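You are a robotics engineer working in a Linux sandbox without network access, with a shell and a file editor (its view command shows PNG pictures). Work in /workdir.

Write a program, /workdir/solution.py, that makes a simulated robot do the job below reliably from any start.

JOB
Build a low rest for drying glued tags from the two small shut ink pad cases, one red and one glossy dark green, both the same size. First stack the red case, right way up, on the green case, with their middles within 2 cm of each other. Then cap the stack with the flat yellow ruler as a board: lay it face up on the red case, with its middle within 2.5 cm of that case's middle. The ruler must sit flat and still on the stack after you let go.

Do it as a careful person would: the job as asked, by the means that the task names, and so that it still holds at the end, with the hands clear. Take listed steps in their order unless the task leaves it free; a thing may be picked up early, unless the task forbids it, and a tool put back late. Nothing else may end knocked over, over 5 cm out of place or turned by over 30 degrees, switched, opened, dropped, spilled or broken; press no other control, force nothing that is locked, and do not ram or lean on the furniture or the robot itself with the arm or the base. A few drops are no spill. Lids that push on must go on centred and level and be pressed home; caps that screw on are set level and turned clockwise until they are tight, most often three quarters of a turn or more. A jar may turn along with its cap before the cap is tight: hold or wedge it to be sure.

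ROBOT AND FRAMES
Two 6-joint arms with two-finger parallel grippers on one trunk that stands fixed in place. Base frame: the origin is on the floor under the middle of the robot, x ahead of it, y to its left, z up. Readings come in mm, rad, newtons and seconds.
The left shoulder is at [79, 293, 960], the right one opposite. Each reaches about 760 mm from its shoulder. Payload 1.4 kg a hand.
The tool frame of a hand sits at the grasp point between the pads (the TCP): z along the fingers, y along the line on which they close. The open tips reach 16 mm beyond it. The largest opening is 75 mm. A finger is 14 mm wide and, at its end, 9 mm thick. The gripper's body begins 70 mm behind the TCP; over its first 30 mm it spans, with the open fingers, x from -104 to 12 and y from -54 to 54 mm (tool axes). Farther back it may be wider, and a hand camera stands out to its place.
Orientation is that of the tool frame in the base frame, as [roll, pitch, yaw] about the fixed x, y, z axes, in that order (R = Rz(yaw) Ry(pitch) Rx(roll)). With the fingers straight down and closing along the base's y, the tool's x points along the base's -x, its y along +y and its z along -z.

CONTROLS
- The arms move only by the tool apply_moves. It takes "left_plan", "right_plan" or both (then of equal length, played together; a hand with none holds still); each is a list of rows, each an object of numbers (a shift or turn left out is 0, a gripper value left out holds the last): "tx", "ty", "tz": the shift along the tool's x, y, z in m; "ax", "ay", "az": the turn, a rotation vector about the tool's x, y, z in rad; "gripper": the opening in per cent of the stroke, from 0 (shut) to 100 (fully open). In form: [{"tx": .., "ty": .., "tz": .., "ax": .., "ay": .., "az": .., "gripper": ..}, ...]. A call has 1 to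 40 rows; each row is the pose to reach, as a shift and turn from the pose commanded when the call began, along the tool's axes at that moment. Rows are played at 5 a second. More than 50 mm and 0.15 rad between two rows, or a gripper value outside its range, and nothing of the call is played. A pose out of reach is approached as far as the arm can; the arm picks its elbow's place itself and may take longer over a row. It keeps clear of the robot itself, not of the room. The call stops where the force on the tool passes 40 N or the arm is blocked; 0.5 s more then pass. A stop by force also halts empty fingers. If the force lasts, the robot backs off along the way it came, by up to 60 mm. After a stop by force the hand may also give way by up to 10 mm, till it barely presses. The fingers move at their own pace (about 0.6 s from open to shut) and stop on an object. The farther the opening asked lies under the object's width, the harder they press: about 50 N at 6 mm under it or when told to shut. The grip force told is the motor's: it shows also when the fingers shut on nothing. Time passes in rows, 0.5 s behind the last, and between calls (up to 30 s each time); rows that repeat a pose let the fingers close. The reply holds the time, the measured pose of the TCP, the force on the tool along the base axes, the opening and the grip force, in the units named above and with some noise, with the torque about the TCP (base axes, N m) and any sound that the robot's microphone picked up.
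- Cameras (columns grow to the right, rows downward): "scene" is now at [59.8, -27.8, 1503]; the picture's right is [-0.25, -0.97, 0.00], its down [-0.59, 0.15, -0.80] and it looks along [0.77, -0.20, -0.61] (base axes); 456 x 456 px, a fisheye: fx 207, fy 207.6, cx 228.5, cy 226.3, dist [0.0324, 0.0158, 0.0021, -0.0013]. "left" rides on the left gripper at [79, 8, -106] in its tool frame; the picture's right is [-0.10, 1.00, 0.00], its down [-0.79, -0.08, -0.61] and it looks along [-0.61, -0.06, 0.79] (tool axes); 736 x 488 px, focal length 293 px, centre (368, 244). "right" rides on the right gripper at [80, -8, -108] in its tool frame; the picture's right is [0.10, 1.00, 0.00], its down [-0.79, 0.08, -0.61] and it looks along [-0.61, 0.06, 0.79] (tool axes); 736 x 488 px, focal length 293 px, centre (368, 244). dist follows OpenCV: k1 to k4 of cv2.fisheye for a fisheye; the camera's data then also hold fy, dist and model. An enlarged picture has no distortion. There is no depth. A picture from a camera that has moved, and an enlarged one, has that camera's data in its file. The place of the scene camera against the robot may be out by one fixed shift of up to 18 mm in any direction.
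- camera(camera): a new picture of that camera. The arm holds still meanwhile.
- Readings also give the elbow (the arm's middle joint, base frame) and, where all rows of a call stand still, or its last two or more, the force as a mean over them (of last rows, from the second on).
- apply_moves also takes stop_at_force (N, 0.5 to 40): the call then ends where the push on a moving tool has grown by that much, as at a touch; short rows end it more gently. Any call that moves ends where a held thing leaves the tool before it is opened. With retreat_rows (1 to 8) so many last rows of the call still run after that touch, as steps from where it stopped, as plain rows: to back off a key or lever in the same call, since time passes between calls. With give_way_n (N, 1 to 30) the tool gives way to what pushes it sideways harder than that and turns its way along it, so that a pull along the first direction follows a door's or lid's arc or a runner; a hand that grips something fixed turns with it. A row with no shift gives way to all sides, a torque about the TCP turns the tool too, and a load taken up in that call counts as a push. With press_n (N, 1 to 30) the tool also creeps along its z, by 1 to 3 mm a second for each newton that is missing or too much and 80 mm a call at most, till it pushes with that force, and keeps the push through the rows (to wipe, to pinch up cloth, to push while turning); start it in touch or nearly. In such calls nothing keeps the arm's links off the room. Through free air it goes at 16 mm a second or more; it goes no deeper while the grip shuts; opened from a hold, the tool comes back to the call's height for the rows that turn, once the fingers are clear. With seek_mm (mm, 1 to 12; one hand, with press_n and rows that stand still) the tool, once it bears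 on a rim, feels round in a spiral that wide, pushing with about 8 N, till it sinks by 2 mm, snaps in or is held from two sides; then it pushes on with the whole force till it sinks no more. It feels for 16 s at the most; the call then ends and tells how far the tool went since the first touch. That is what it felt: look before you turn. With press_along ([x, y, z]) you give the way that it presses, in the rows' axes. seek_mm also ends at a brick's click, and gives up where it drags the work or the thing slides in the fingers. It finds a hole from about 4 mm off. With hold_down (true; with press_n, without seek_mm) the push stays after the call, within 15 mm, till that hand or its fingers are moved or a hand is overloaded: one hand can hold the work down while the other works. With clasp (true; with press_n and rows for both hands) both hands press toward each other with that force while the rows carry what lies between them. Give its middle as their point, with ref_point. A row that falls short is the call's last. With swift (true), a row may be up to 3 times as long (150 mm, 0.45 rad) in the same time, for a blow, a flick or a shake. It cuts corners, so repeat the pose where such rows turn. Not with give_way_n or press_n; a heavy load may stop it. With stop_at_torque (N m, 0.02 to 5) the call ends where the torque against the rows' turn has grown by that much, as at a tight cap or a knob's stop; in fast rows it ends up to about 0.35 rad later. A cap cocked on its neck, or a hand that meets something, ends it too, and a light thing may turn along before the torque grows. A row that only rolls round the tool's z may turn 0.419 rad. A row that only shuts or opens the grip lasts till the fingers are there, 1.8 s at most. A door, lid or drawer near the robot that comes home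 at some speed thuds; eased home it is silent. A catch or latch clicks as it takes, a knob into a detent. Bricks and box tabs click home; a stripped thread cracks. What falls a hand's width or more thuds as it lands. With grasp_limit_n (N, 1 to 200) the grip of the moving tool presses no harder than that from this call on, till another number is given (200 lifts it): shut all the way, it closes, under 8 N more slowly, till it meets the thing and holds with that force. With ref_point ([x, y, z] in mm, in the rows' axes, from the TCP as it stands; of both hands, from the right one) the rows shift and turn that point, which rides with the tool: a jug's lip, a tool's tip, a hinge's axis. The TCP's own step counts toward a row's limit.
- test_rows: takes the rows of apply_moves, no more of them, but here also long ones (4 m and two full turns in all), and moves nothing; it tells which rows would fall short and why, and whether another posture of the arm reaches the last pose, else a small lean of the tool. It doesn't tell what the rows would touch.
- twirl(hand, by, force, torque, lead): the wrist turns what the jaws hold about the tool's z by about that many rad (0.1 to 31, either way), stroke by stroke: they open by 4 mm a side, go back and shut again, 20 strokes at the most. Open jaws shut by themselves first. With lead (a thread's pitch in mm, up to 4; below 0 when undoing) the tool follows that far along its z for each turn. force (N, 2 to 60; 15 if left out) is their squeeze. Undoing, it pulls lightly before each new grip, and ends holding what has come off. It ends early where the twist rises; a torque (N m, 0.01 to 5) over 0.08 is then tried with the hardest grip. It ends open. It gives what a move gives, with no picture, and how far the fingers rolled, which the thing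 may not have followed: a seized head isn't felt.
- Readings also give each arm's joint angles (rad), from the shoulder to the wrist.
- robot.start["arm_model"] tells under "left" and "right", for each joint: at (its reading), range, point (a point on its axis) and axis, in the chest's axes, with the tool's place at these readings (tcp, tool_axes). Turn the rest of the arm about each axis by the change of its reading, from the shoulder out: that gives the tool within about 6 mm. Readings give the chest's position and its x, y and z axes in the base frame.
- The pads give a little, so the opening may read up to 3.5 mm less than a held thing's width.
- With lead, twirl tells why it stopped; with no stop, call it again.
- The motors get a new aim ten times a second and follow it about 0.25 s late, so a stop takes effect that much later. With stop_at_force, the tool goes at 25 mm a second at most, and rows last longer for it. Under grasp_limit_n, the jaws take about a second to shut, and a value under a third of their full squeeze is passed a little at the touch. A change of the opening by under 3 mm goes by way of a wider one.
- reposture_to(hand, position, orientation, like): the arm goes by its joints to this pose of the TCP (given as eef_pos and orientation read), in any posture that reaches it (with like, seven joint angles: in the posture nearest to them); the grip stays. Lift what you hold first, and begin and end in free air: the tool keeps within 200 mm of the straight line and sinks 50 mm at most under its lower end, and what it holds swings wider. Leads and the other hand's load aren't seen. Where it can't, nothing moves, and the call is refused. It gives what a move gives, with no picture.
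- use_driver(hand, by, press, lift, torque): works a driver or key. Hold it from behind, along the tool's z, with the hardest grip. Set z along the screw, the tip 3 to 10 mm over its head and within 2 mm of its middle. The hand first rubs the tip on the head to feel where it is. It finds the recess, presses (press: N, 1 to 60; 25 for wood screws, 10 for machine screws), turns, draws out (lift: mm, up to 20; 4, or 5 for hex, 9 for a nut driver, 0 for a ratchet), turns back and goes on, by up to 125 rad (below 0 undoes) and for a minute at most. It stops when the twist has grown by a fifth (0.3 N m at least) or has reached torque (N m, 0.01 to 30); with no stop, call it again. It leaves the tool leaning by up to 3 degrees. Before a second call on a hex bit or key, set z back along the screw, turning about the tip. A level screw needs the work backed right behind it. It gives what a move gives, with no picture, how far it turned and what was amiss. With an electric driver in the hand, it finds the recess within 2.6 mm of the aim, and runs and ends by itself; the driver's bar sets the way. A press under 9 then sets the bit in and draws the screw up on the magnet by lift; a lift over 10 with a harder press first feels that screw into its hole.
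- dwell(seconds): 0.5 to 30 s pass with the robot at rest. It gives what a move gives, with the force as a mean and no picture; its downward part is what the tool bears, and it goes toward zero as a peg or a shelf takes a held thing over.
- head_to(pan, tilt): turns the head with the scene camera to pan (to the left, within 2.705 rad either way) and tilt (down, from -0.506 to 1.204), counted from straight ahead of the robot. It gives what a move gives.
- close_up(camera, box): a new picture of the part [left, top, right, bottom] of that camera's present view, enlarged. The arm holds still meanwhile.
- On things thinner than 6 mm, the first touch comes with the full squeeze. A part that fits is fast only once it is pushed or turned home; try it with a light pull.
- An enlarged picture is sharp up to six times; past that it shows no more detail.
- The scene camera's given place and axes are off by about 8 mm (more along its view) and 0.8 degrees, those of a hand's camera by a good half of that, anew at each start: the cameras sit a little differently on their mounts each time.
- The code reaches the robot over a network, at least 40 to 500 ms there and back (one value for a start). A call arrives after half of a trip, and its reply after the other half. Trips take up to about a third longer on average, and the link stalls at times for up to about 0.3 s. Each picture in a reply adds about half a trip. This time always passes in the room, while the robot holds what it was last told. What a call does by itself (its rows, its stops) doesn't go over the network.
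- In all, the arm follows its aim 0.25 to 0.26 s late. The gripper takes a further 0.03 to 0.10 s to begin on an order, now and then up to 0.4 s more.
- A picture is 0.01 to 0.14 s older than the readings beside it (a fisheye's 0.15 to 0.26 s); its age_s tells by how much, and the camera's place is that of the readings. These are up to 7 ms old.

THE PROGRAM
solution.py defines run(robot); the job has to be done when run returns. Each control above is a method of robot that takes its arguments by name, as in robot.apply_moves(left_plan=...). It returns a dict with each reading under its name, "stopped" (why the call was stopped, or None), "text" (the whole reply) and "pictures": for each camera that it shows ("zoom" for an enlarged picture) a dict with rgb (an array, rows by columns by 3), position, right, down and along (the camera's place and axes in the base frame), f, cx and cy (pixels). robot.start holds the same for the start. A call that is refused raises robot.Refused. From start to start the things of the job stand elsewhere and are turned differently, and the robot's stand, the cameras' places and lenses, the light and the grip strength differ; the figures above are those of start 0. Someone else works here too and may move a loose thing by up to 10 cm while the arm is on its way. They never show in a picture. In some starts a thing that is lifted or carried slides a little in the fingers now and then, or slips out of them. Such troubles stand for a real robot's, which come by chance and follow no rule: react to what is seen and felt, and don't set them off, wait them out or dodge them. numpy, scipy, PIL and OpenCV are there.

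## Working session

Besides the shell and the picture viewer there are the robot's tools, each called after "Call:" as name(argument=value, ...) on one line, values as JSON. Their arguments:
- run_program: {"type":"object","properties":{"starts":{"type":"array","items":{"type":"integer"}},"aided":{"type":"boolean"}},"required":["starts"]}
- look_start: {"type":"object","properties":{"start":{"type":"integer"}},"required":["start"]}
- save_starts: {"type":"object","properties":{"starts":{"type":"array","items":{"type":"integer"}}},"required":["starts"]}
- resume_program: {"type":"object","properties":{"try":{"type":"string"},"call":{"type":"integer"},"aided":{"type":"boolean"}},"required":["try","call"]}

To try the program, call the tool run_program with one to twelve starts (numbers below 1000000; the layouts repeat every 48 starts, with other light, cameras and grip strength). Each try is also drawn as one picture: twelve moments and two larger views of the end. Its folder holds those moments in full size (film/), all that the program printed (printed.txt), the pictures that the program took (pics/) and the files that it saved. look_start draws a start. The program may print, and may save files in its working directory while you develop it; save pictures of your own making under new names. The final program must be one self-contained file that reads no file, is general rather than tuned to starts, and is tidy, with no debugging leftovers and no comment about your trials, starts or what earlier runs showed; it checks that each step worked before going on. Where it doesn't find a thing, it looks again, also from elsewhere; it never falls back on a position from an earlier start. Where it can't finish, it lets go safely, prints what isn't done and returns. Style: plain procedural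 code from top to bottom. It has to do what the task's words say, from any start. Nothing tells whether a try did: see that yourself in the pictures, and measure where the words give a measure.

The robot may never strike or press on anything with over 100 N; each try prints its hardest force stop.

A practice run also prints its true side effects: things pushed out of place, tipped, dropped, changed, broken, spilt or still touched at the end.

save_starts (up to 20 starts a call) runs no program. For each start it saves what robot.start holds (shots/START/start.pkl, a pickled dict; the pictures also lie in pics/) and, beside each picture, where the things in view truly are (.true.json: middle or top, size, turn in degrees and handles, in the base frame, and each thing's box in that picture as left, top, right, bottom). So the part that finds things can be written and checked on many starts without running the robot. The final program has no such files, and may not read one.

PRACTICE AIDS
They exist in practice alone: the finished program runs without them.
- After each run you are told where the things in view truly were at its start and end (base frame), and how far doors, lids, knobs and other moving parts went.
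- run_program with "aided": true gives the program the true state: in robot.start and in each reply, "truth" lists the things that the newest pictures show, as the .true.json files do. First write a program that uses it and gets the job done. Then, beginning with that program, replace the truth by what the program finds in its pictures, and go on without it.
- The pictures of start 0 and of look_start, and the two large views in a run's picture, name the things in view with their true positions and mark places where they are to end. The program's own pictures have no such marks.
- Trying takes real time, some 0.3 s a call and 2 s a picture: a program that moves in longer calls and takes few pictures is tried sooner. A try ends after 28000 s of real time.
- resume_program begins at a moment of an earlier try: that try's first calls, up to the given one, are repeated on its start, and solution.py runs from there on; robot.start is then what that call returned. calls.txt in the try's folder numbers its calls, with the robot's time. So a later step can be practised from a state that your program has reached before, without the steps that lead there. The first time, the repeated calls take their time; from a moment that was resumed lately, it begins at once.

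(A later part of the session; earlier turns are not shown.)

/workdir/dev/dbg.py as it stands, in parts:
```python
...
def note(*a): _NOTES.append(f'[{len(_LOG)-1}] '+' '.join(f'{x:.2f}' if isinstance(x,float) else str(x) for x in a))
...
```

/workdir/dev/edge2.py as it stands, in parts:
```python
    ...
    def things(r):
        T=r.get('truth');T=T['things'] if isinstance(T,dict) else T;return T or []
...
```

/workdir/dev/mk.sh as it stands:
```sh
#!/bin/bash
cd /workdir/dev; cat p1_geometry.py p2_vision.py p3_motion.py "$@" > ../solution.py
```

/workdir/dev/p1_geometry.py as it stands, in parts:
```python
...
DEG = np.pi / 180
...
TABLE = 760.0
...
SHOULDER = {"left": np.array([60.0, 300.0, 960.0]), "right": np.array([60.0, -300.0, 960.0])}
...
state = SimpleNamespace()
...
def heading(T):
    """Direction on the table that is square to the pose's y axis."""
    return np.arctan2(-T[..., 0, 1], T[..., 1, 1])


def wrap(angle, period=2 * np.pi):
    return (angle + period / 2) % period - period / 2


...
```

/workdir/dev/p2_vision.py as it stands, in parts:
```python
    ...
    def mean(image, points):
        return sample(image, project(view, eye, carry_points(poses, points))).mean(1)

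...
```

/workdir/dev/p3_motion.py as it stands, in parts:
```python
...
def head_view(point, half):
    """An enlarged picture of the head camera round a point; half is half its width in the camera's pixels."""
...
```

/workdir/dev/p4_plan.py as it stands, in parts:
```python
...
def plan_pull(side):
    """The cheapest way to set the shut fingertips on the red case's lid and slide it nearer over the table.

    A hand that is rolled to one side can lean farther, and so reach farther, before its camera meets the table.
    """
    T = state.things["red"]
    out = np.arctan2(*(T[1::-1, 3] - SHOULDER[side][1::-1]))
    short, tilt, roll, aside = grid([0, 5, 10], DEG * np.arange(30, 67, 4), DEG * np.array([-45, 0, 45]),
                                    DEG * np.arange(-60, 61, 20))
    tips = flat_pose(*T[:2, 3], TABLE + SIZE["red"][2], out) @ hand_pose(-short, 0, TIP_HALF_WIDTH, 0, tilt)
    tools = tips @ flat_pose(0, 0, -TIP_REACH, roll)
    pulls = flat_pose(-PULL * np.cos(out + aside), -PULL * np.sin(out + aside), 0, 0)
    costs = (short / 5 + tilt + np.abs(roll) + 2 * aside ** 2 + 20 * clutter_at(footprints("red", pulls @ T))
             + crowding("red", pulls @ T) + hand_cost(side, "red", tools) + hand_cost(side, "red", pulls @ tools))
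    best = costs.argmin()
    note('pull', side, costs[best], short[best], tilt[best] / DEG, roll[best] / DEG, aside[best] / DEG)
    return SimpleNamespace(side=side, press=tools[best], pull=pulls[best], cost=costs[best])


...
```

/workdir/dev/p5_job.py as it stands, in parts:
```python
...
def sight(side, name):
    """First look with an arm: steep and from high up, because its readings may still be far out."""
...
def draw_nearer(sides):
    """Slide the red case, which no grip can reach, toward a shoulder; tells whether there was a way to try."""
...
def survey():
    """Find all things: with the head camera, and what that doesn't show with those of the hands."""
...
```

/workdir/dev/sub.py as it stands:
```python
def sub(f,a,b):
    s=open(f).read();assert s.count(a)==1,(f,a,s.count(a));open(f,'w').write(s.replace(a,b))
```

```bash
cd /workdir; for s in 21 69; do echo == $s; grep -E "SETUP|REAL|pull|plan|truth|STOP|LOST" runs/045_start$s/notes.txt | cut -c1-100 | head -42; done
```

```text
== 21
[11]    truth ink p [611.0, 57.0, 768.0] -67.0 0 | ink p [709.0, -119.0, 768.0] 155.0 0 | ruler [498
[11] SETUP 597.53 -117.47
[11] pull left 4.09 0 50.00 0.00 -20.00
[13]    truth ink p [611.0, 57.0, 768.0] -67.0 0 | ink p [709.0, -119.0, 768.0] 155.0 0 | ruler [498
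[13] pull left 4.07 0 50.00 0.00 -20.00
[27] pulled [-10.9   0.1   2.4] [-6.4, 3.2, 3.9]
[33]    truth ink p [631.0, 41.0, 768.0] -66.0 0 | ink p [709.0, -119.0, 768.0] 155.0 0 | ruler [498
[33] SETUP 618.56 -96.44
[33] pull left 3.10 0 54.00 0.00 -20.00
[35]    truth ink p [631.0, 41.0, 768.0] -66.0 0 | ink p [709.0, -119.0, 768.0] 155.0 0 | ruler [498
[35] pull left 3.05 0 54.00 0.00 0.00
[48] pulled [-8.8  4.   1.6] [-7.5, 3.0, 3.9]
[54]    truth ink p [660.0, 27.0, 768.0] -67.0 0 | ink p [709.0, -119.0, 768.0] 155.0 0 | ruler [498
[54] SETUP 651.09 -63.91
[54] pull left 3.54 0 58.00 0.00 20.00
[56]    truth ink p [660.0, 27.0, 768.0] -67.0 0 | ink p [709.0, -119.0, 768.0] 155.0 0 | ruler [498
[56] pull left 3.60 0 58.00 0.00 20.00
[67] pulled [-5.2  7.   0.3] [-10.4, 4.1, 2.7]
[73]    truth ink p [687.0, 22.0, 768.0] -67.0 0 | ink p [709.0, -119.0, 768.0] 155.0 0 | ruler [498
[73] SETUP 678.52 -36.48
[73] pull left 3.37 0 58.00 0.00 -40.00
[75]    truth ink p [687.0, 22.0, 768.0] -67.0 0 | ink p [709.0, -119.0, 768.0] 155.0 0 | ruler [498
[75] pull left 3.35 0 58.00 0.00 -40.00
[89] pulled [-8.9  1.6 -0.7] [-8.2, 4.0, 2.8]
[95]    truth ink p [689.0, 20.0, 768.0] -67.0 0 | ink p [709.0, -119.0, 768.0] 155.0 0 | ruler [498
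[95] REAL
[102] plan left cost 13.4 tilt 50 back 13 skew 10 final False goal [620.  -71.9 760. ] 165
[105]    truth ink p [689.0, 20.0, 768.0] -67.0 0 | ink p [709.0, -119.0, 768.0] 155.0 0 | ruler [49
[105] plan left cost 14.8 tilt 50 back 12 skew 14 final False goal [620.  -71.9 760. ] 165
[107]    truth ink p [689.0, 19.0, 768.0] -66.0 0 | ink p [709.0, -119.0, 768.0] 155.0 0 | ruler [49
[112]    truth ink p [689.0, 19.0, 768.0] -66.0 0 | ink p [709.0, -119.0, 768.0] 155.0 0 | ruler [49
[114]    truth ink p [700.0, 17.0, 768.0] -51.0 0 | ink p [709.0, -119.0, 768.0] 155.0 0 | ruler [49
[119]    truth ink p [693.0, 18.0, 794.0] -51.0 1 | ink p [709.0, -119.0, 768.0] 155.0 0 | ruler [49
[119] plan left cost 5.1 tilt 47 back 22 skew 0 final False goal [620.  -71.9 760. ] 165
[121]    truth ink p [604.0, -69.0, 788.0] -16.0 5 | ink p [709.0, -119.0, 768.0] 155.0 0 | ruler [4
[132]    truth ink p [608.0, -72.0, 770.0] -15.0 3 | ink p [709.0, -119.0, 768.0] 155.0 0 | ruler [4
[139]    truth ink p [608.0, -72.0, 768.0] -15.0 0 | ink p [709.0, -119.0, 768.0] 155.0 0 | ruler [4
[147] plan right cost 1.9 tilt 50 back 13 skew 0 final True goal [ 729.4 -120.4  780. ] -164
[149]    truth ink p [608.0, -72.0, 768.0] -15.0 0 | ink p [709.0, -119.0, 768.0] 155.0 0 | ruler [4
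[151]    truth ink p [608.0, -72.0, 768.0] -15.0 0 | ink p [709.0, -119.0, 768.0] 155.0 0 | ruler [4
[151] plan right cost 1.1 tilt 47 back 4 skew 0 final True goal [ 729.1 -120.7  780. ] -169
[153]    truth ink p [608.0, -72.0, 768.0] -15.0 0 | ink p [709.0, -119.0, 768.0] 155.0 0 | ruler [4
== 69
[11]    truth ink p [611.0, 57.0, 768.0] -67.0 0 | ink p [709.0, -119.0, 768.0] 155.0 0 | ruler [498
[11] SETUP 596.03 -118.97
[11] pull left 4.08 0 50.00 0.00 -20.00
[13]    truth ink p [611.0, 57.0, 768.0] -67.0 0 | ink p [709.0, -119.0, 768.0] 155.0 0 | ruler [498
[13] pull left 4.05 0 50.00 0.00 -20.00
[27] pulled [-6.7 -0.7  7.5] [-5.3, 3.7, 2.6]
[33]    truth ink p [620.0, 49.0, 768.0] -68.0 0 | ink p [709.0, -119.0, 768.0] 155.0 0 | ruler [498
[33] SETUP 604.10 -110.90
[33] pull left 3.50 0 50.00 0.00 -40.00
[35]    truth ink p [620.0, 49.0, 768.0] -68.0 0 | ink p [709.0, -119.0, 768.0] 155.0 0 | ruler [498
[35] pull left 3.53 0 50.00 0.00 -40.00
[50] pulled [-11.6  -0.1   2.1] [-6.9, 3.8, 3.7]
[56]    truth ink p [635.0, 28.0, 768.0] -67.0 0 | ink p [709.0, -119.0, 768.0] 155.0 0 | ruler [498
[56] SETUP 627.81 -87.19
[56] pull left 2.75 0 58.00 0.00 0.00
[58]    truth ink p [635.0, 28.0, 768.0] -67.0 0 | ink p [709.0, -119.0, 768.0] 155.0 0 | ruler [498
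[58] pull left 2.73 0 58.00 0.00 0.00
[72] pulled [-6.3  3.   1.4] [-7.0, 4.2, 3.7]
[78]    truth ink p [662.0, 14.0, 768.0] -68.0 0 | ink p [709.0, -119.0, 768.0] 155.0 0 | ruler [498
[78] SETUP 658.17 -56.83
[78] pull left 3.28 0 58.00 0.00 20.00
[80]    truth ink p [662.0, 14.0, 768.0] -68.0 0 | ink p [709.0, -119.0, 768.0] 155.0 0 | ruler [498
[80] pull left 3.43 0 58.00 0.00 20.00
[91] pulled [-2.7  7.3  0.4] [-13.2, 5.6, 4.3]
[97]    truth ink p [680.0, 11.0, 768.0] -67.0 0 | ink p [709.0, -119.0, 768.0] 155.0 0 | ruler [498
[97] REAL
[104] plan left cost 10.5 tilt 50 back 31 skew 0 final False goal [580.  -65.3 760. ] 150
[107]    truth ink p [680.0, 11.0, 768.0] -67.0 0 | ink p [709.0, -119.0, 768.0] 155.0 0 | ruler [49
[107] plan left cost 12.1 tilt 50 back 13 skew 10 final False goal [580.  -65.3 760. ] 150
[109]    truth ink p [680.0, 11.0, 768.0] -67.0 0 | ink p [709.0, -119.0, 768.0] 155.0 0 | ruler [49
[117]    truth ink p [680.0, 11.0, 768.0] -67.0 0 | ink p [709.0, -119.0, 768.0] 155.0 0 | ruler [49
[119]    truth ink p [685.0, 8.0, 768.0] -59.0 0 | ink p [709.0, -119.0, 768.0] 155.0 0 | ruler [498
[124]    truth ink p [687.0, 7.0, 827.0] -59.0 2 | ink p [709.0, -119.0, 768.0] 155.0 0 | ruler [498
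[124] plan left cost 4.4 tilt 49 back 19 skew 0 final False goal [580.  -65.3 760. ] 150
[126]    truth ink p [583.0, -80.0, 793.0] -32.0 1 | ink p [709.0, -119.0, 768.0] 155.0 0 | ruler [4
[137]    truth ink p [585.0, -83.0, 769.0] -32.0 2 | ink p [709.0, -119.0, 768.0] 155.0 0 | ruler [4
[144]    truth ink p [586.0, -83.0, 768.0] -32.0 0 | ink p [709.0, -119.0, 768.0] 155.0 0 | ruler [4
[151] plan right cost 1.5 tilt 50 back 4 skew 0 final True goal [ 708.1 -104.7  780. ] -164
[153]    truth ink p [586.0, -83.0, 768.0] -32.0 0 | ink p [709.0, -119.0, 768.0] 155.0 0 | ruler [4
[155]    truth ink p [586.0, -83.0, 768.0] -32.0 0 | ink p [709.0, -119.0, 768.0] 155.0 0 | ruler [4
[155] plan right cost 1.2 tilt 47 back 4 skew 0 final True goal [ 706.8 -104.5  780. ] -170
[157]    truth ink p [586.0, -83.0, 768.0] -32.0 0 | ink p [709.0, -119.0, 768.0] 155.0 0 | ruler [4
```

```bash
cd /workdir/dev; cat > tp.py <<'EOF'

_pp=plan_pull
_grid=grid
def build():
    global grid,PULL
    survey()
    state.middle = np.mean([T[1, 3] for T in state.things.values()]) / 2
    state.wide = head_view([560, state.middle, TABLE], 85)
    side=min(SHOULDER,key=lambda s:np.linalg.norm(SHOULDER[s]-state.things['red'][:3,3]))
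    sight(side,'red')
    for r,p in ((0,60),(45,-60),(45,60),(0,-60),(0,60)):
        PULL=p
        def grid(*a):
            if len(a)==4 and list(a[0])==[0,5,10]: a=(a[0],DEG*np.array([58.]),DEG*np.array([-r,r]),a[3])
            return _grid(*a)
        note('SETUP',r,p)
        draw_nearer([side])
        sight(side,'red')
    return 'test'
EOF
./mk.sh p4_plan.py p5_job.py tp.py dbg.py
```

```text
(no output)
```

Call:
run_program(starts=[21,29,36], aided=true)

```text
start 21: the program ran to its end; ended at 178 s after 112 calls; force stops 0; side effects: none; picture: runs/046_start21/film.png
truly, at the start (base frame, mm): ink pad middle [611.0, 57.0, 768.0], turned -67.0 degrees; ink pad middle [709.0, -119.0, 768.0], turned 155.0 degrees; ruler middle [498.0, 154.0, 761.0], turned -139.0 degrees; card scrap middle [445.0, 396.0, 760.0], turned -31.0 degrees; black card strip middle [564.0, 317.0, 760.0]; red ink pad lid middle [609.0, 56.0, 778.0], turned to -0.0 degrees (shut 0.0, open 150.0); gift tag middle [336.0, 506.0, 760.0], turned 53.0 degrees; patterned paper strip middle [637.0, 281.0, 761.0]
truly, at the end (base frame, mm): ink pad middle [605.0, -21.0, 768.0], turned -66.0 degrees; ink pad middle [709.0, -119.0, 768.0], turned 155.0 degrees; ruler middle [486.0, 151.0, 761.0], turned -139.0 degrees; red ink pad lid middle [604.0, -22.0, 778.0], turned to -0.0 degrees (shut 0.0, open 150.0); green ink pad lid middle [710.0, -117.0, 778.0], turned to -0.0 degrees (shut 0.0, open 150.0); patterned paper strip middle [637.0, 281.0, 761.0]; black card strip middle [564.0, 317.0, 760.0]; punch pliers handle middle [864.0, 130.0, 771.0], turned to -0.0 degrees (shut 0.0, open 19.0); card scrap middle [445.0, 396.0, 760.0], turned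 -31.0 degrees; punch pliers middle [903.0, 118.0, 771.0], turned -24.0 degrees
truly, parts that move: red ink pad lid turns from 0 (shut) to 150 (open) degrees: -0 at the start, -0 to -0 on the way, -0 at the end; corner rounder lever turns from 0 (shut) to 16 (open) degrees: -0 at the start, -0 to -0 on the way, -0 at the end; corner rounder punch slides from 0 (shut) to 7 (open) mm: -0 at the start, -0 to -0 on the way, -0 at the end; green ink pad lid turns from 0 (shut) to 150 (open) degrees: -0 at the start, -0 to -0 on the way, -0 at the end; punch pliers handle turns from 0 (shut) to 19 (open) degrees: -0 at the start, -0 to -0 on the way, -0 at the end; finished flipbook cover turns from 0 (shut) to 160 (open) degrees: -0 at the start, -0 to -0 on the way, -0 at the end; finished flipbook flap turns from -8 (shut) to 150 (open) degrees: -0 at the start, -0 to -0 on the way, -0 at the end; closure flap turns from 0 (shut) to 178 (open) degrees: 163 at the start, 163 to 163 on the way, 163 at the end
The red case is out of reach for a grip; sliding it nearer.
The red case is out of reach for a grip; sliding it nearer.
The red case is out of reach for a grip; sliding it nearer.
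The red case is out of reach for a grip; sliding it nearer.
The red case is out of reach for a grip; sliding it nearer.
The cases are not stacked and the ruler is not in place: test.

start 29: the program ran to its end; ended at 156 s after 115 calls; force stops 0; side effects: none; picture: runs/046_start29/film.png
truly, at the start (base frame, mm): ink pad middle [657.0, 47.0, 768.0], turned 166.0 degrees; ink pad middle [641.0, -163.0, 768.0], turned -150.0 degrees; ruler middle [503.0, 88.0, 761.0], turned -115.0 degrees; green ink pad lid middle [640.0, -162.0, 778.0], turned to -0.0 degrees (shut 0.0, open 150.0); card scrap middle [481.0, 361.0, 760.0], turned -31.0 degrees; red ink pad lid middle [657.0, 49.0, 778.0], turned to -0.0 degrees (shut 0.0, open 150.0); black card strip middle [599.0, 282.0, 760.0]; gift tag middle [371.0, 470.0, 760.0], turned 53.0 degrees; patterned paper strip middle [672.0, 245.0, 761.0]
truly, at the end (base frame, mm): ink pad middle [661.0, 72.0, 768.0], turned 167.0 degrees; ink pad middle [641.0, -163.0, 768.0], turned -150.0 degrees; ruler middle [503.0, 88.0, 761.0], turned -115.0 degrees; red ink pad lid middle [661.0, 74.0, 778.0], turned to -0.0 degrees (shut 0.0, open 150.0); black card strip middle [599.0, 282.0, 760.0]; patterned paper strip middle [672.0, 245.0, 761.0]; card scrap middle [481.0, 361.0, 760.0], turned -31.0 degrees; white chenille tie middle [699.0, 383.0, 763.0]; white chenille tie middle [725.0, 393.0, 777.0]; finished flipbook cover middle [739.0, 394.0, 772.0], turned to -0.0 degrees (shut 0.0, open 160.0); finished flipbook middle [748.0, 387.0, 768.0], turned -45.0 degrees; finished flipbook flap middle [765.0, 381.0, 770.0], turned to -0.0 degrees (shut -8.0, open 150.0); green ink pad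 lid middle [640.0, -162.0, 778.0], turned to -0.0 degrees (shut 0.0, open 150.0); round greeting tag middle [795.0, 389.0, 764.0], turned -29.0 degrees; white chenille tie middle [783.0, 405.0, 771.0]; punch pliers handle middle [899.0, 94.0, 771.0], turned to -0.0 degrees (shut 0.0, open 19.0)
truly, parts that move: green ink pad lid turns from 0 (shut) to 150 (open) degrees: -0 at the start, -0 to -0 on the way, -0 at the end; red ink pad lid turns from 0 (shut) to 150 (open) degrees: -0 at the start, -0 to -0 on the way, -0 at the end; corner rounder lever turns from 0 (shut) to 16 (open) degrees: -0 at the start, -0 to -0 on the way, -0 at the end; corner rounder punch slides from 0 (shut) to 7 (open) mm: -0 at the start, -0 to -0 on the way, -0 at the end; punch pliers handle turns from 0 (shut) to 19 (open) degrees: -0 at the start, -0 to -0 on the way, -0 at the end; finished flipbook cover turns from 0 (shut) to 160 (open) degrees: -0 at the start, -0 to -0 on the way, -0 at the end; finished flipbook flap turns from -8 (shut) to 150 (open) degrees: -0 at the start, -0 to -0 on the way, -0 at the end; closure flap turns from 0 (shut) to 178 (open) degrees: 163 at the start, 163 to 163 on the way, 163 at the end
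The red case is out of reach for a grip; sliding it nearer.
The red case is out of reach for a grip; sliding it nearer.
The red case is out of reach for a grip; sliding it nearer.
The red case is out of reach for a grip; sliding it nearer.
The red case is out of reach for a grip; sliding it nearer.
The cases are not stacked and the ruler is not in place: test.

start 36: the program ran to its end; ended at 160 s after 110 calls; force stops 0; side effects: none; picture: runs/046_start36/film.png
truly, at the start (base frame, mm): ink pad middle [634.0, -11.0, 768.0], turned -86.0 degrees; ink pad middle [726.0, -68.0, 768.0], turned 73.0 degrees; ruler middle [413.0, 142.0, 761.0], turned 89.0 degrees; card scrap middle [410.0, 361.0, 760.0], turned -31.0 degrees; black card strip middle [529.0, 282.0, 760.0]; patterned paper strip middle [601.0, 245.0, 761.0]; gift tag middle [300.0, 470.0, 760.0], turned 53.0 degrees; red ink pad lid middle [632.0, -11.0, 778.0], turned to -0.0 degrees (shut 0.0, open 150.0); white chenille tie middle [628.0, 383.0, 763.0]; corner rounder lever middle [516.0, 510.0, 809.0], turned to -0.0 degrees (shut 0.0, open 16.0); corner rounder middle [505.0, 499.0, 783.0], turned -45.0 degrees; white chenille tie middle [654.0, 393.0, 777.0]; journal card middle [385.0, 541.0, 760.0], turned -49.0 degrees; finished flipbook cover middle [668.0, 394.0, 772.0], turned to -0.0 degrees (shut 0.0, open 160.0); finished flipbook middle [677.0, 388.0, 768.0], turned -45.0 degrees; finished flipbook flap middle [694.0, 382.0, 770.0], turned to -0.0 degrees (shut -8.0, open 150.0)
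truly, at the end (base frame, mm): ink pad middle [593.0, 67.0, 768.0], turned -87.0 degrees; ink pad middle [726.0, -68.0, 768.0], turned 73.0 degrees; ruler middle [413.0, 142.0, 761.0], turned 89.0 degrees; red ink pad lid middle [591.0, 66.0, 778.0], turned to -0.0 degrees (shut 0.0, open 150.0); gift tag middle [191.0, 587.0, 760.0], turned 57.0 degrees; gift tag middle [240.0, 523.0, 760.0], turned 40.0 degrees; journal card middle [321.0, 612.0, 760.0], turned -40.0 degrees; journal card middle [247.0, 672.0, 760.0], turned -52.0 degrees; gift tag middle [300.0, 470.0, 760.0], turned 53.0 degrees; journal card middle [385.0, 541.0, 760.0], turned -49.0 degrees; green ink pad lid middle [728.0, -69.0, 778.0], turned to -0.0 degrees (shut 0.0, open 150.0); rubber stamp middle [413.0, 683.0, 773.0], turned -50.0 degrees; patterned paper strip middle [601.0, 245.0, 761.0]; rubber stamp middle [466.0, 630.0, 773.0], turned -41.0 degrees; black card strip middle [529.0, 282.0, 760.0]; corner rounder lever middle [516.0, 510.0, 809.0], turned to -0.0 degrees (shut 0.0, open 16.0)
truly, parts that move: red ink pad lid turns from 0 (shut) to 150 (open) degrees: -0 at the start, -0 to -0 on the way, -0 at the end; corner rounder lever turns from 0 (shut) to 16 (open) degrees: -0 at the start, -0 to -0 on the way, -0 at the end; finished flipbook cover turns from 0 (shut) to 160 (open) degrees: -0 at the start, -0 to -0 on the way, -0 at the end; finished flipbook flap turns from -8 (shut) to 150 (open) degrees: -0 at the start, -0 to -0 on the way, -0 at the end; green ink pad lid turns from 0 (shut) to 150 (open) degrees: -0 at the start, -0 to -0 on the way, -0 at the end; punch pliers handle turns from 0 (shut) to 19 (open) degrees: -0 at the start, -0 to -0 on the way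, -0 at the end; closure flap turns from 0 (shut) to 178 (open) degrees: 163 at the start, 163 to 163 on the way, 163 at the end
The red case is out of reach for a grip; sliding it nearer.
The red case is out of reach for a grip; sliding it nearer.
The red case is out of reach for a grip; sliding it nearer.
The red case is out of reach for a grip; sliding it nearer.
The red case is out of reach for a grip; sliding it nearer.
The cases are not stacked and the ruler is not in place: test.
```

```bash
cd /workdir; for s in 21 29 36; do echo == $s; grep -E "SETUP|REAL|pull|plan|truth|STOP|LOST" runs/046_start$s/notes.txt | cut -c1-64 | head -42; done
```

```text
== 21
[11]    truth ink p [611.0, 57.0, 768.0] -67.0 0 | ink p [709.0,
[11] SETUP 0 60
[11] pull left 8.45 0 58.00 0.00 40.00
[13]    truth ink p [611.0, 57.0, 768.0] -67.0 0 | ink p [709.0,
[13] pull left 8.61 0 58.00 0.00 40.00
[26] pulled [-12.4   1.1   1.7] [3.8, -1.1, 0.9]
[32]    truth ink p [590.0, 54.0, 768.0] -67.0 0 | ink p [709.0,
[32] SETUP 45 -60
[32] pull left 6.36 0 58.00 -45.00 -20.00
[34]    truth ink p [590.0, 54.0, 768.0] -67.0 0 | ink p [709.0,
[34] pull left 6.36 0 58.00 -45.00 -20.00
[44] pulled [-6.5 -2.4 -6.1] [-4.1, 2.7, 3.7]
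[50]    truth ink p [639.0, 17.0, 768.0] -67.0 0 | ink p [709.0,
[50] SETUP 45 60
[50] pull left 7.56 0 58.00 -45.00 60.00
[52]    truth ink p [639.0, 17.0, 768.0] -67.0 0 | ink p [709.0,
[52] pull left 7.56 0 58.00 -45.00 60.00
[65] pulled [-15.4  -0.2  -2. ] [4.3, -1.2, 1.1]
[71]    truth ink p [603.0, -16.0, 768.0] -66.0 0 | ink p [709.0
[71] SETUP 0 -60
[71] pull left 3.13 0 58.00 0.00 20.00
[73]    truth ink p [603.0, -16.0, 768.0] -66.0 0 | ink p [709.0
[73] pull left 3.23 0 58.00 0.00 20.00
[84] pulled [-2.6  4.1  0. ] [-7.8, 2.1, 2.9]
[90]    truth ink p [625.0, -21.0, 768.0] -66.0 0 | ink p [709.0
[90] SETUP 0 60
[90] pull left 3.63 0 58.00 0.00 40.00
[92]    truth ink p [625.0, -21.0, 768.0] -66.0 0 | ink p [709.0
[92] pull left 3.61 0 58.00 0.00 40.00
[106] pulled [-13.1   1.9   2. ] [4.0, -1.4, 0.6]
[112]    truth ink p [605.0, -21.0, 768.0] -66.0 0 | ink p [709.
== 29
[11]    truth ink p [657.0, 47.0, 768.0] 166.0 0 | ink p [641.0,
[11] SETUP 0 60
[11] pull left 6.34 0 58.00 0.00 0.00
[13]    truth ink p [657.0, 47.0, 768.0] 166.0 0 | ink p [641.0,
[13] pull left 6.39 0 58.00 0.00 0.00
[28] pulled [-7.   2.7  8.1] [5.0, -2.3, 1.2]
[34]    truth ink p [657.0, 47.0, 768.0] 166.0 0 | ink p [641.0,
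[34] SETUP 45 -60
[34] pull left 6.48 0 58.00 45.00 20.00
[36]    truth ink p [657.0, 47.0, 768.0] 166.0 0 | ink p [641.0,
[36] pull left 5.38 0 58.00 45.00 20.00
[46] pulled [-2.9  1.5 -3.7] [-7.5, 3.0, 1.8]
[52]    truth ink p [709.0, 44.0, 768.0] 166.0 0 | ink p [641.0,
[52] SETUP 45 60
[52] pull left 6.37 0 58.00 45.00 0.00
[54]    truth ink p [709.0, 44.0, 768.0] 166.0 0 | ink p [641.0,
[54] pull left 6.33 0 58.00 45.00 0.00
[66] pulled [-11.7   3.3  -1.5] [6.0, -2.0, -0.1]
[72]    truth ink p [664.0, 64.0, 768.0] 166.0 0 | ink p [641.0,
[72] SETUP 0 -60
[72] pull left 7.44 0 58.00 0.00 40.00
[74]    truth ink p [664.0, 64.0, 768.0] 166.0 0 | ink p [641.0,
[74] pull left 7.45 0 58.00 0.00 40.00
[87] pulled [-2.   3.1  2.5] [-7.4, 1.7, 2.3]
[93]    truth ink p [669.0, 66.0, 768.0] 167.0 0 | ink p [641.0,
[93] SETUP 0 60
[93] pull left 7.56 0 58.00 0.00 -40.00
[95]    truth ink p [669.0, 66.0, 768.0] 167.0 0 | ink p [641.0,
[95] pull left 7.58 0 58.00 0.00 -40.00
[109] pulled [-9.   8.3  1.3] [4.2, -2.9, 0.2]
[115]    truth ink p [661.0, 72.0, 768.0] 167.0 0 | ink p [641.0
== 36
[11]    truth ink p [634.0, -11.0, 768.0] -86.0 0 | ink p [726.0
[11] SETUP 0 60
[11] pull right 6.48 0 58.00 0.00 40.00
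[13]    truth ink p [634.0, -11.0, 768.0] -86.0 0 | ink p [726.0
[13] pull right 5.99 0 58.00 0.00 -20.00
[24] pulled [-8.5  0.3  8.6] [5.7, 2.2, -0.9]
[30]    truth ink p [632.0, -11.0, 768.0] -86.0 0 | ink p [726.0
[30] SETUP 45 -60
[30] pull right 7.60 0 58.00 45.00 60.00
[32]    truth ink p [632.0, -11.0, 768.0] -86.0 0 | ink p [726.0
[32] pull right 7.59 0 58.00 45.00 60.00
[44] pulled [-7.8  4.3 -3.5] [-4.9, -4.0, 3.9]
[50]    truth ink p [645.0, 41.0, 768.0] -87.0 0 | ink p [726.0,
[50] SETUP 45 60
[50] pull right 5.46 0 58.00 -45.00 -60.00
[52]    truth ink p [645.0, 41.0, 768.0] -87.0 0 | ink p [726.0,
[52] pull right 5.44 0 58.00 -45.00 -60.00
[63] pulled [-12.   -2.3  -4.2] [5.0, 3.2, 0.6]
[69]    truth ink p [606.0, 71.0, 768.0] -87.0 0 | ink p [726.0,
[69] SETUP 0 -60
[69] pull right 3.13 0 58.00 0.00 40.00
[71]    truth ink p [606.0, 71.0, 768.0] -87.0 0 | ink p [726.0,
[71] pull right 2.90 0 58.00 0.00 40.00
[84] pulled [-7.2  1.2 -1.9] [-5.2, -4.5, 2.8]
[90]    truth ink p [608.0, 77.0, 768.0] -86.0 0 | ink p [726.0,
[90] SETUP 0 60
[90] pull right 2.91 0 58.00 0.00 0.00
[92]    truth ink p [608.0, 77.0, 768.0] -86.0 0 | ink p [726.0,
[92] pull right 3.31 0 58.00 0.00 0.00
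[104] pulled [-9.9 -7.3 -0.3] [4.4, 4.1, 0.6]
[110]    truth ink p [593.0, 67.0, 768.0] -87.0 0 | ink p [726.0
```

```bash
cd /workdir/dev; PYTHONPATH=. python - <<'EOF'
from sub import sub
sub('p4_plan.py','DEG * np.array([-45, 0, 45]),','DEG * np.array([-45, 45]),')
sub('p4_plan.py','short / 5 + tilt + np.abs(roll) + 2 * aside ** 2','short / 5 + tilt + 2 * aside ** 2')
sub('p4_plan.py','A hand that is rolled to one side can lean farther, and so reach farther, before its camera meets the table.','The hand is rolled to one side: so it can lean farther, and reach farther, before its camera meets the table.')
EOF
cat > tp.py <<'EOF'

_build=build
def build():
    global PULL
    survey()
    state.middle = np.mean([T[1, 3] for T in state.things.values()]) / 2
    state.wide = head_view([560, state.middle, TABLE], 85)
    sight('left','red')
    for k in range(3):
        d=np.linalg.norm((state.things['red'][:3,3]-SHOULDER['left']-state.error['left'][4:])[:2])
        cross=abs(wrap(heading(state.things['red'])-np.arctan2(*(state.things['red'][1::-1,3]-SHOULDER['left'][1::-1])),np.pi))>25*DEG
        PULL=d-(718 if cross else 735)
        note('SETUP',d,PULL)
        if PULL>-8: break
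        PULL=max(PULL,-70)
        draw_nearer(['left'])
        sight('left','red')
    PULL=80.0
    note('REAL')
    return _build()
EOF
./mk.sh p4_plan.py p5_job.py tp.py dbg.py
```

```text
(no output)
```

Call:
run_program(starts=[21,69,125], aided=true)

```text
start 21: the program ran to its end; ended at 396 s after 248 calls; force stops 0; side effects: none; picture: runs/047_start21/film.png
truly, at the start (base frame, mm): ink pad middle [611.0, 57.0, 768.0], turned -67.0 degrees; ink pad middle [709.0, -119.0, 768.0], turned 155.0 degrees; ruler middle [498.0, 154.0, 761.0], turned -139.0 degrees; card scrap middle [445.0, 396.0, 760.0], turned -31.0 degrees; black card strip middle [564.0, 317.0, 760.0]; red ink pad lid middle [609.0, 56.0, 778.0], turned to -0.0 degrees (shut 0.0, open 150.0); gift tag middle [336.0, 506.0, 760.0], turned 53.0 degrees; patterned paper strip middle [637.0, 281.0, 761.0]
truly, at the end (base frame, mm): ink pad middle [712.0, -118.0, 788.0], turned 14.0 degrees; ink pad middle [709.0, -119.0, 768.0], turned 155.0 degrees; ruler middle [717.0, -120.0, 801.0], turned -160.0 degrees; gift tag middle [226.0, 622.0, 760.0], turned 57.0 degrees; gift tag middle [276.0, 559.0, 760.0], turned 40.0 degrees; gift tag middle [336.0, 506.0, 760.0], turned 53.0 degrees; journal card middle [283.0, 707.0, 760.0], turned -52.0 degrees; journal card middle [357.0, 647.0, 760.0], turned -40.0 degrees; journal card middle [420.0, 576.0, 760.0], turned -49.0 degrees; rubber stamp middle [449.0, 718.0, 773.0], turned -50.0 degrees; rubber stamp middle [502.0, 665.0, 773.0], turned -41.0 degrees; card scrap middle [445.0, 396.0, 760.0], turned -31.0 degrees; corner rounder lever middle [552.0, 545.0, 809.0], turned to -0.0 degrees (shut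 0.0, open 16.0); pencil middle [367.0, 863.0, 764.0], turned 43.0 degrees; corner rounder middle [541.0, 534.0, 783.0], turned -45.0 degrees
truly, parts that move: red ink pad lid turns from 0 (shut) to 150 (open) degrees: -0 at the start, -0 to 1.5 on the way, -0 at the end; corner rounder lever turns from 0 (shut) to 16 (open) degrees: -0 at the start, -0 to -0 on the way, -0 at the end; corner rounder punch slides from 0 (shut) to 7 (open) mm: -0 at the start, -0 to -0 on the way, -0 at the end; green ink pad lid turns from 0 (shut) to 150 (open) degrees: -0 at the start, -0 to -0 on the way, -0 at the end; punch pliers handle turns from 0 (shut) to 19 (open) degrees: -0 at the start, -0 to -0 on the way, -0 at the end; finished flipbook cover turns from 0 (shut) to 160 (open) degrees: -0 at the start, -0 to -0 on the way, -0 at the end; finished flipbook flap turns from -8 (shut) to 150 (open) degrees: -0 at the start, -0 to -0 on the way, -0 at the end; closure flap turns from 0 (shut) to 178 (open) degrees: 163 at the start, 163 to 163 on the way, 163 at the end
The red case is out of reach for a grip; sliding it nearer.
The red case is out of reach for a grip; sliding it nearer.
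The red case is out of reach for a grip; sliding it nearer.
The red case doesn't sit well in the fingers; laying it down for a new grip.
The red case lies on the green one, and the ruler on top.

start 69: the program ran to its end; ended at 427 s after 243 calls; force stops 0; side effects: none; picture: runs/047_start69/film.png
truly, at the start (base frame, mm): ink pad middle [611.0, 57.0, 768.0], turned -67.0 degrees; ink pad middle [709.0, -119.0, 768.0], turned 155.0 degrees; ruler middle [498.0, 154.0, 761.0], turned -139.0 degrees; card scrap middle [445.0, 396.0, 760.0], turned -31.0 degrees; black card strip middle [564.0, 317.0, 760.0]; red ink pad lid middle [609.0, 56.0, 778.0], turned to -0.0 degrees (shut 0.0, open 150.0); patterned paper strip middle [637.0, 281.0, 761.0]; gift tag middle [336.0, 506.0, 760.0], turned 53.0 degrees; white chenille tie middle [663.0, 419.0, 763.0]; green ink pad lid middle [710.0, -117.0, 778.0], turned to -0.0 degrees (shut 0.0, open 150.0); corner rounder lever middle [552.0, 545.0, 809.0], turned to -0.0 degrees (shut 0.0, open 16.0); white chenille tie middle [690.0, 429.0, 777.0]; corner rounder middle [541.0, 534.0, 783.0], turned -45.0 degrees; journal card middle [420.0, 576.0, 760.0], turned -49.0 degrees
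truly, at the end (base frame, mm): ink pad middle [708.0, -121.0, 788.0], turned 16.0 degrees; ink pad middle [708.0, -117.0, 768.0], turned 155.0 degrees; ruler middle [711.0, -125.0, 801.0], turned -159.0 degrees; gift tag middle [276.0, 559.0, 760.0], turned 40.0 degrees; gift tag middle [226.0, 622.0, 760.0], turned 57.0 degrees; gift tag middle [336.0, 506.0, 760.0], turned 53.0 degrees; journal card middle [357.0, 647.0, 760.0], turned -40.0 degrees; journal card middle [283.0, 707.0, 760.0], turned -52.0 degrees; journal card middle [420.0, 576.0, 760.0], turned -49.0 degrees; rubber stamp middle [449.0, 718.0, 773.0], turned -50.0 degrees; card scrap middle [445.0, 396.0, 760.0], turned -31.0 degrees; rubber stamp middle [502.0, 665.0, 773.0], turned -41.0 degrees; corner rounder lever middle [552.0, 545.0, 809.0], turned to -0.0 degrees (shut 0.0, open 16.0); corner rounder middle [541.0, 534.0, 783.0], turned -45.0 degrees; pencil middle [367.0, 863.0, 764.0], turned 43.0 degrees
truly, parts that move: red ink pad lid turns from 0 (shut) to 150 (open) degrees: -0 at the start, -0 to 0.2 on the way, -0 at the end; green ink pad lid turns from 0 (shut) to 150 (open) degrees: -0 at the start, -0 to -0 on the way, -0 at the end; corner rounder lever turns from 0 (shut) to 16 (open) degrees: -0 at the start, -0 to -0 on the way, -0 at the end; punch pliers handle turns from 0 (shut) to 19 (open) degrees: -0 at the start, -0 to -0 on the way, -0 at the end; finished flipbook cover turns from 0 (shut) to 160 (open) degrees: -0 at the start, -0 to -0 on the way, -0 at the end; finished flipbook flap turns from -8 (shut) to 150 (open) degrees: -0 at the start, -0 to -0 on the way, -0 at the end; closure flap turns from 0 (shut) to 178 (open) degrees: 163 at the start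, 163 to 163 on the way, 163 at the end; black flipbook cover turns from 0 (shut) to 178 (open) degrees: -0 at the start, -0 to -0 on the way, -0 at the end
The red case is out of reach for a grip; sliding it nearer.
The red case is out of reach for a grip; sliding it nearer.
The red case is out of reach for a grip; sliding it nearer.
The red case lies on the green one, and the ruler on top.

start 125: the program ran to its end; ended at 387 s after 297 calls; force stops 0; side effects: none; picture: runs/047_start125/film.png
truly, at the start (base frame, mm): ink pad middle [657.0, 48.0, 768.0], turned 166.0 degrees; ink pad middle [641.0, -163.0, 768.0], turned -150.0 degrees; ruler middle [503.0, 88.0, 761.0], turned -115.0 degrees; gift tag middle [311.0, 523.0, 760.0], turned 40.0 degrees; gift tag middle [371.0, 470.0, 760.0], turned 53.0 degrees; gift tag middle [261.0, 587.0, 760.0], turned 57.0 degrees; journal card middle [392.0, 612.0, 760.0], turned -40.0 degrees; journal card middle [456.0, 541.0, 760.0], turned -49.0 degrees; journal card middle [318.0, 672.0, 760.0], turned -52.0 degrees; card scrap middle [481.0, 361.0, 760.0], turned -31.0 degrees; corner rounder lever middle [587.0, 510.0, 809.0], turned to -0.0 degrees (shut 0.0, open 16.0); rubber stamp middle [484.0, 683.0, 773.0], turned -50.0 degrees; rubber stamp middle [537.0, 630.0, 773.0], turned -41.0 degrees; corner rounder punch middle [594.0, 517.0, 791.0], slid to -0.0 (shut 0.0, open 7.0); corner rounder middle [576.0, 499.0, 783.0], turned -45.0 degrees; green ink pad lid middle [640.0, -161.0, 778.0], turned to -0.0 degrees (shut 0.0, open 150.0)
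truly, at the end (base frame, mm): ink pad middle [646.0, -162.0, 788.0], turned 170.0 degrees; ink pad middle [641.0, -163.0, 768.0], turned -150.0 degrees; ruler middle [647.0, -162.0, 801.0], turned -155.0 degrees; gift tag middle [261.0, 587.0, 760.0], turned 57.0 degrees; gift tag middle [311.0, 523.0, 760.0], turned 40.0 degrees; journal card middle [318.0, 672.0, 760.0], turned -52.0 degrees; journal card middle [392.0, 612.0, 760.0], turned -40.0 degrees; gift tag middle [371.0, 470.0, 760.0], turned 53.0 degrees; journal card middle [456.0, 541.0, 760.0], turned -49.0 degrees; rubber stamp middle [484.0, 683.0, 773.0], turned -50.0 degrees; rubber stamp middle [537.0, 630.0, 773.0], turned -41.0 degrees; pencil middle [435.0, 810.0, 764.0], turned 47.0 degrees; corner rounder lever middle [587.0, 510.0, 809.0], turned to -0.0 degrees (shut 0.0, open 16.0); card scrap middle [481.0, 361.0, 760.0], turned -31.0 degrees; corner rounder middle [576.0, 499.0, 783.0], turned -45.0 degrees
truly, parts that move: corner rounder lever turns from 0 (shut) to 16 (open) degrees: -0 at the start, -0 to -0 on the way, -0 at the end; corner rounder punch slides from 0 (shut) to 7 (open) mm: -0 at the start, -0 to -0 on the way, -0 at the end; green ink pad lid turns from 0 (shut) to 150 (open) degrees: -0 at the start, -0 to -0 on the way, -0 at the end; red ink pad lid turns from 0 (shut) to 150 (open) degrees: -0 at the start, -0 to 0.1 on the way, -0 at the end; punch pliers handle turns from 0 (shut) to 19 (open) degrees: -0 at the start, -0 to -0 on the way, -0 at the end; finished flipbook cover turns from 0 (shut) to 160 (open) degrees: -0 at the start, -0 to -0 on the way, -0 at the end; finished flipbook flap turns from -8 (shut) to 150 (open) degrees: -0 at the start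, -0 to -0 on the way, -0 at the end; closure flap turns from 0 (shut) to 178 (open) degrees: 163 at the start, 163 to 163 on the way, 163 at the end
The red case is out of reach for a grip; sliding it nearer.
The red case is out of reach for a grip; sliding it nearer.
The red case is out of reach for a grip; sliding it nearer.
The red case doesn't sit well in the fingers; laying it down for a new grip.
The red case lies on the green one, and the ruler on top.
```

```bash
cd /workdir; for s in 21 69 125; do echo == $s; grep -E "SETUP|REAL|pull|plan|truth|STOP|LOST" runs/047_start$s/notes.txt | cut -c1-130 | sed -n '/REAL/,$p' | head -18; done
```

```text
== 21
[51] REAL
[60]    truth ink p [726.0, 3.0, 768.0] -67.0 0 | ink p [709.0, -119.0, 768.0] 155.0 0 | ruler [498.0, 154.0, 761.0] -139.0 0
[63]    truth ink p [726.0, 3.0, 768.0] -67.0 0 | ink p [709.0, -119.0, 768.0] 155.0 0 | ruler [498.0, 154.0, 761.0] -139.0 0
[64] plan left cost inf tilt -20 back -13 skew 0 final True goal [ 726.2 -121.2  780. ] -24
[64] pull left 3.82 0 62.00 -45.00 -40.00
[64] pull right 4.71 0 62.00 -45.00 -20.00
[67]    truth ink p [726.0, 3.0, 768.0] -67.0 0 | ink p [709.0, -119.0, 768.0] 155.0 0 | ruler [498.0, 154.0, 761.0] -139.0 0
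[67] pull left 3.88 0 62.00 -45.00 -40.00
[81] pulled [-6.2  9.3 -1.5] [5.1, -2.0, 0.3]
[93] plan left cost 11.9 tilt 50 back 9 skew 10 final False goal [ 580.  -103.4  760. ] 135
[96]    truth ink p [694.0, 64.0, 768.0] -67.0 0 | ink p [709.0, -119.0, 768.0] 155.0 0 | ruler [498.0, 154.0, 761.0] -139.0 0
[96] plan left cost 13.0 tilt 50 back 8 skew 14 final False goal [ 580.  -103.4  760. ] 135
[98]    truth ink p [694.0, 64.0, 768.0] -67.0 0 | ink p [709.0, -119.0, 768.0] 155.0 0 | ruler [498.0, 154.0, 761.0] -139.0 0
[104]    truth ink p [694.0, 64.0, 768.0] -67.0 0 | ink p [709.0, -119.0, 768.0] 155.0 0 | ruler [498.0, 154.0, 761.0] -139.0 0
[106]    truth ink p [705.0, 60.0, 768.0] -52.0 1 | ink p [709.0, -119.0, 768.0] 155.0 0 | ruler [498.0, 154.0, 761.0] -139.0 0 | 
[111]    truth ink p [703.0, 60.0, 806.0] -52.0 0 | ink p [709.0, -119.0, 768.0] 155.0 0 | ruler [498.0, 154.0, 761.0] -139.0 0 | 
[111] plan left cost 3.9 tilt 48 back 15 skew 0 final False goal [620.   16.6 760. ] -165
[114]    truth ink p [608.0, 19.0, 792.0] 15.0 2 | ink p [709.0, -119.0, 768.0] 155.0 0 | ruler [498.0, 154.0, 761.0] -139.0 0 | r
== 69
[50] REAL
[59]    truth ink p [721.0, 4.0, 768.0] -67.0 0 | ink p [709.0, -119.0, 768.0] 155.0 0 | ruler [498.0, 154.0, 761.0] -139.0 0
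[62]    truth ink p [721.0, 4.0, 768.0] -67.0 0 | ink p [709.0, -119.0, 768.0] 155.0 0 | ruler [498.0, 154.0, 761.0] -139.0 0
[63] plan left cost inf tilt -20 back -13 skew 0 final True goal [ 706.3 -106.   780. ] -25
[63] pull left 4.34 0 62.00 -45.00 -40.00
[63] pull right 4.66 0 62.00 -45.00 -40.00
[66]    truth ink p [721.0, 4.0, 768.0] -67.0 0 | ink p [709.0, -119.0, 768.0] 155.0 0 | ruler [498.0, 154.0, 761.0] -139.0 0
[66] pull left 3.95 0 62.00 -45.00 -40.00
[77] pulled [-7.1  6.1 -0.5] [5.4, -2.5, -0.6]
[89] plan left cost 11.4 tilt 50 back 9 skew 10 final False goal [580. -55. 760.] 150
[92]    truth ink p [691.0, 68.0, 768.0] -67.0 0 | ink p [709.0, -119.0, 768.0] 155.0 0 | ruler [498.0, 154.0, 761.0] -139.0 0
[92] plan left cost 11.6 tilt 50 back 9 skew 10 final False goal [580. -55. 760.] 150
[94]    truth ink p [691.0, 68.0, 768.0] -67.0 0 | ink p [709.0, -119.0, 768.0] 155.0 0 | ruler [498.0, 154.0, 761.0] -139.0 0
[100]    truth ink p [691.0, 68.0, 768.0] -67.0 0 | ink p [709.0, -119.0, 768.0] 155.0 0 | ruler [498.0, 154.0, 761.0] -139.0 0
[102]    truth ink p [694.0, 64.0, 768.0] -60.0 0 | ink p [709.0, -119.0, 768.0] 155.0 0 | ruler [498.0, 154.0, 761.0] -139.0 0
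[107]    truth ink p [697.0, 64.0, 822.0] -59.0 2 | ink p [709.0, -119.0, 768.0] 155.0 0 | ruler [498.0, 154.0, 761.0] -139.0 0
[107] plan left cost 4.2 tilt 49 back 11 skew 0 final False goal [580. -55. 760.] 150
[109]    truth ink p [585.0, -73.0, 793.0] -33.0 1 | ink p [709.0, -119.0, 768.0] 155.0 0 | ruler [498.0, 154.0, 761.0] -139.0 0
== 125
[51] REAL
[60]    truth ink p [737.0, 32.0, 768.0] 165.0 0 | ink p [641.0, -163.0, 768.0] -150.0 0 | ruler [503.0, 88.0, 761.0] -115.0 0
[63]    truth ink p [737.0, 32.0, 768.0] 165.0 0 | ink p [641.0, -163.0, 768.0] -150.0 0 | ruler [503.0, 88.0, 761.0] -115.0 0
[64] plan left cost inf tilt -20 back -13 skew 0 final True goal [ 625.1 -163.2  780. ] 30
[64] pull left 4.27 0 62.00 45.00 20.00
[64] pull right inf 0 30.00 -45.00 -60.00
[67]    truth ink p [737.0, 32.0, 768.0] 165.0 0 | ink p [641.0, -163.0, 768.0] -150.0 0 | ruler [503.0, 88.0, 761.0] -115.0 0
[67] pull left 4.35 0 62.00 45.00 20.00
[80] pulled [-10.8   2.5  -0.4] [6.2, -0.7, -1.1]
[92] plan left cost 4.8 tilt 47 back 4 skew 0 final False goal [380.  153.7 760. ] -165
[94]    truth ink p [668.0, 34.0, 768.0] 166.0 0 | ink p [641.0, -163.0, 768.0] -150.0 0 | ruler [503.0, 88.0, 761.0] -115.0 0
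[94] plan left cost 4.8 tilt 47 back 4 skew 0 final False goal [380.  153.7 760. ] -165
[96]    truth ink p [668.0, 34.0, 768.0] 166.0 0 | ink p [641.0, -163.0, 768.0] -150.0 0 | ruler [503.0, 88.0, 761.0] -115.0 0
[107]    truth ink p [668.0, 34.0, 768.0] 166.0 0 | ink p [641.0, -163.0, 768.0] -150.0 0 | ruler [503.0, 88.0, 761.0] -115.0 0
[109]    truth ink p [669.0, 35.0, 768.0] 165.0 0 | ink p [641.0, -163.0, 768.0] -150.0 0 | ruler [503.0, 88.0, 761.0] -115.0 0
[114]    truth ink p [670.0, 35.0, 803.0] 166.0 1 | ink p [641.0, -163.0, 768.0] -150.0 0 | ruler [503.0, 88.0, 761.0] -115.0 0
[114] plan left cost 0.5 tilt 46 back 3 skew -0 final False goal [651.2  36.3 760. ] 166
[116]    truth ink p [669.0, 35.0, 793.0] 166.0 0 | ink p [641.0, -163.0, 768.0] -150.0 0 | ruler [503.0, 88.0, 761.0] -115.0 0
```

```bash
cd /workdir/dev; python final.py; cp ../solution.py final_048.py; diff final_040.py ../solution.py
```

```text
attrs never read set()
1542 lines; 0 over 120
54a55
> PULL = 80.0  # how far a case that is out of reach is slid nearer
1114a1116,1121
> def crowding(name, spots):
>     """Cost of having a thing on the table at these poses, by its nearness to the other two."""
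>     points = footprints(name, spots)
>     return sum(penalty(distance_to(other, T, points).min(1), 5.0) for other, T in state.things.items() if other != name)
> 
> 
1122,1125c1129
<     points = footprints(name, spots)
<     for other, T in state.things.items():
<         if other != name:
<             costs = costs + penalty(distance_to(other, T, points).min(1), 5.0)
---
>     costs = costs + crowding(name, spots)
1166a1171,1188
> def plan_pull(side):
>     """The cheapest way to set the shut fingertips on the red case's lid and slide it nearer over the table.
> 
>     The hand is rolled to one side: so it can lean farther, and reach farther, before its camera meets the table.
>     """
>     T = state.things["red"]
>     out = np.arctan2(*(T[1::-1, 3] - SHOULDER[side][1::-1]))
>     short, tilt, roll, aside = grid([0, 5, 10], DEG * np.arange(30, 67, 4), DEG * np.array([-45, 45]),
>                                     DEG * np.arange(-60, 61, 20))
>     tips = flat_pose(*T[:2, 3], TABLE + SIZE["red"][2], out) @ hand_pose(-short, 0, TIP_HALF_WIDTH, 0, tilt)
>     tools = tips @ flat_pose(0, 0, -TIP_REACH, roll)
>     pulls = flat_pose(-PULL * np.cos(out + aside), -PULL * np.sin(out + aside), 0, 0)
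>     costs = (short / 5 + tilt + 2 * aside ** 2 + 20 * clutter_at(footprints("red", pulls @ T))
>              + crowding("red", pulls @ T) + hand_cost(side, "red", tools) + hand_cost(side, "red", pulls @ tools))
>     best = costs.argmin()
>     return SimpleNamespace(side=side, press=tools[best], pull=pulls[best], cost=costs[best])
> 
> 
1288a1311,1326
> def draw_nearer(sides):
>     """Slide the red case, which no grip can reach, toward a shoulder; tells whether there was a way to try."""
>     plan = min(map(plan_pull, sides), key=lambda plan: plan.cost)
>     side, before = plan.side, state.things["red"]
>     if plan.cost == np.inf or before[2, 3] > TABLE + 1:
>         return False
>     print("The red case is out of reach for a grip; sliding it nearer.")
>     if look_at(side, "red", plan.press, 60) and alike(before, state.things["red"], 20, 10 * DEG):
>         plan = plan_pull(side)
>         if plan.cost < np.inf and move(side, raised(plan.press, 45), raised(plan.press, 16), step=15.0, opening=0):
>             if lower(side, plan.press, -UP, 8.0) and push_aim(side, plan.pull[:3, 3] - 4 * UP, step=6.0):
>                 state.things["red"] = plan.pull @ state.things["red"]
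>             rise(side, 55)
>     return True
> 
> 
1299a1338,1339
>             if name == "red":
>                 draw_nearer([side])
1474a1515,1516
>         if plan.cost == np.inf and turn < ROUNDS and name == "red" and draw_nearer(SHOULDER):
>             continue
```

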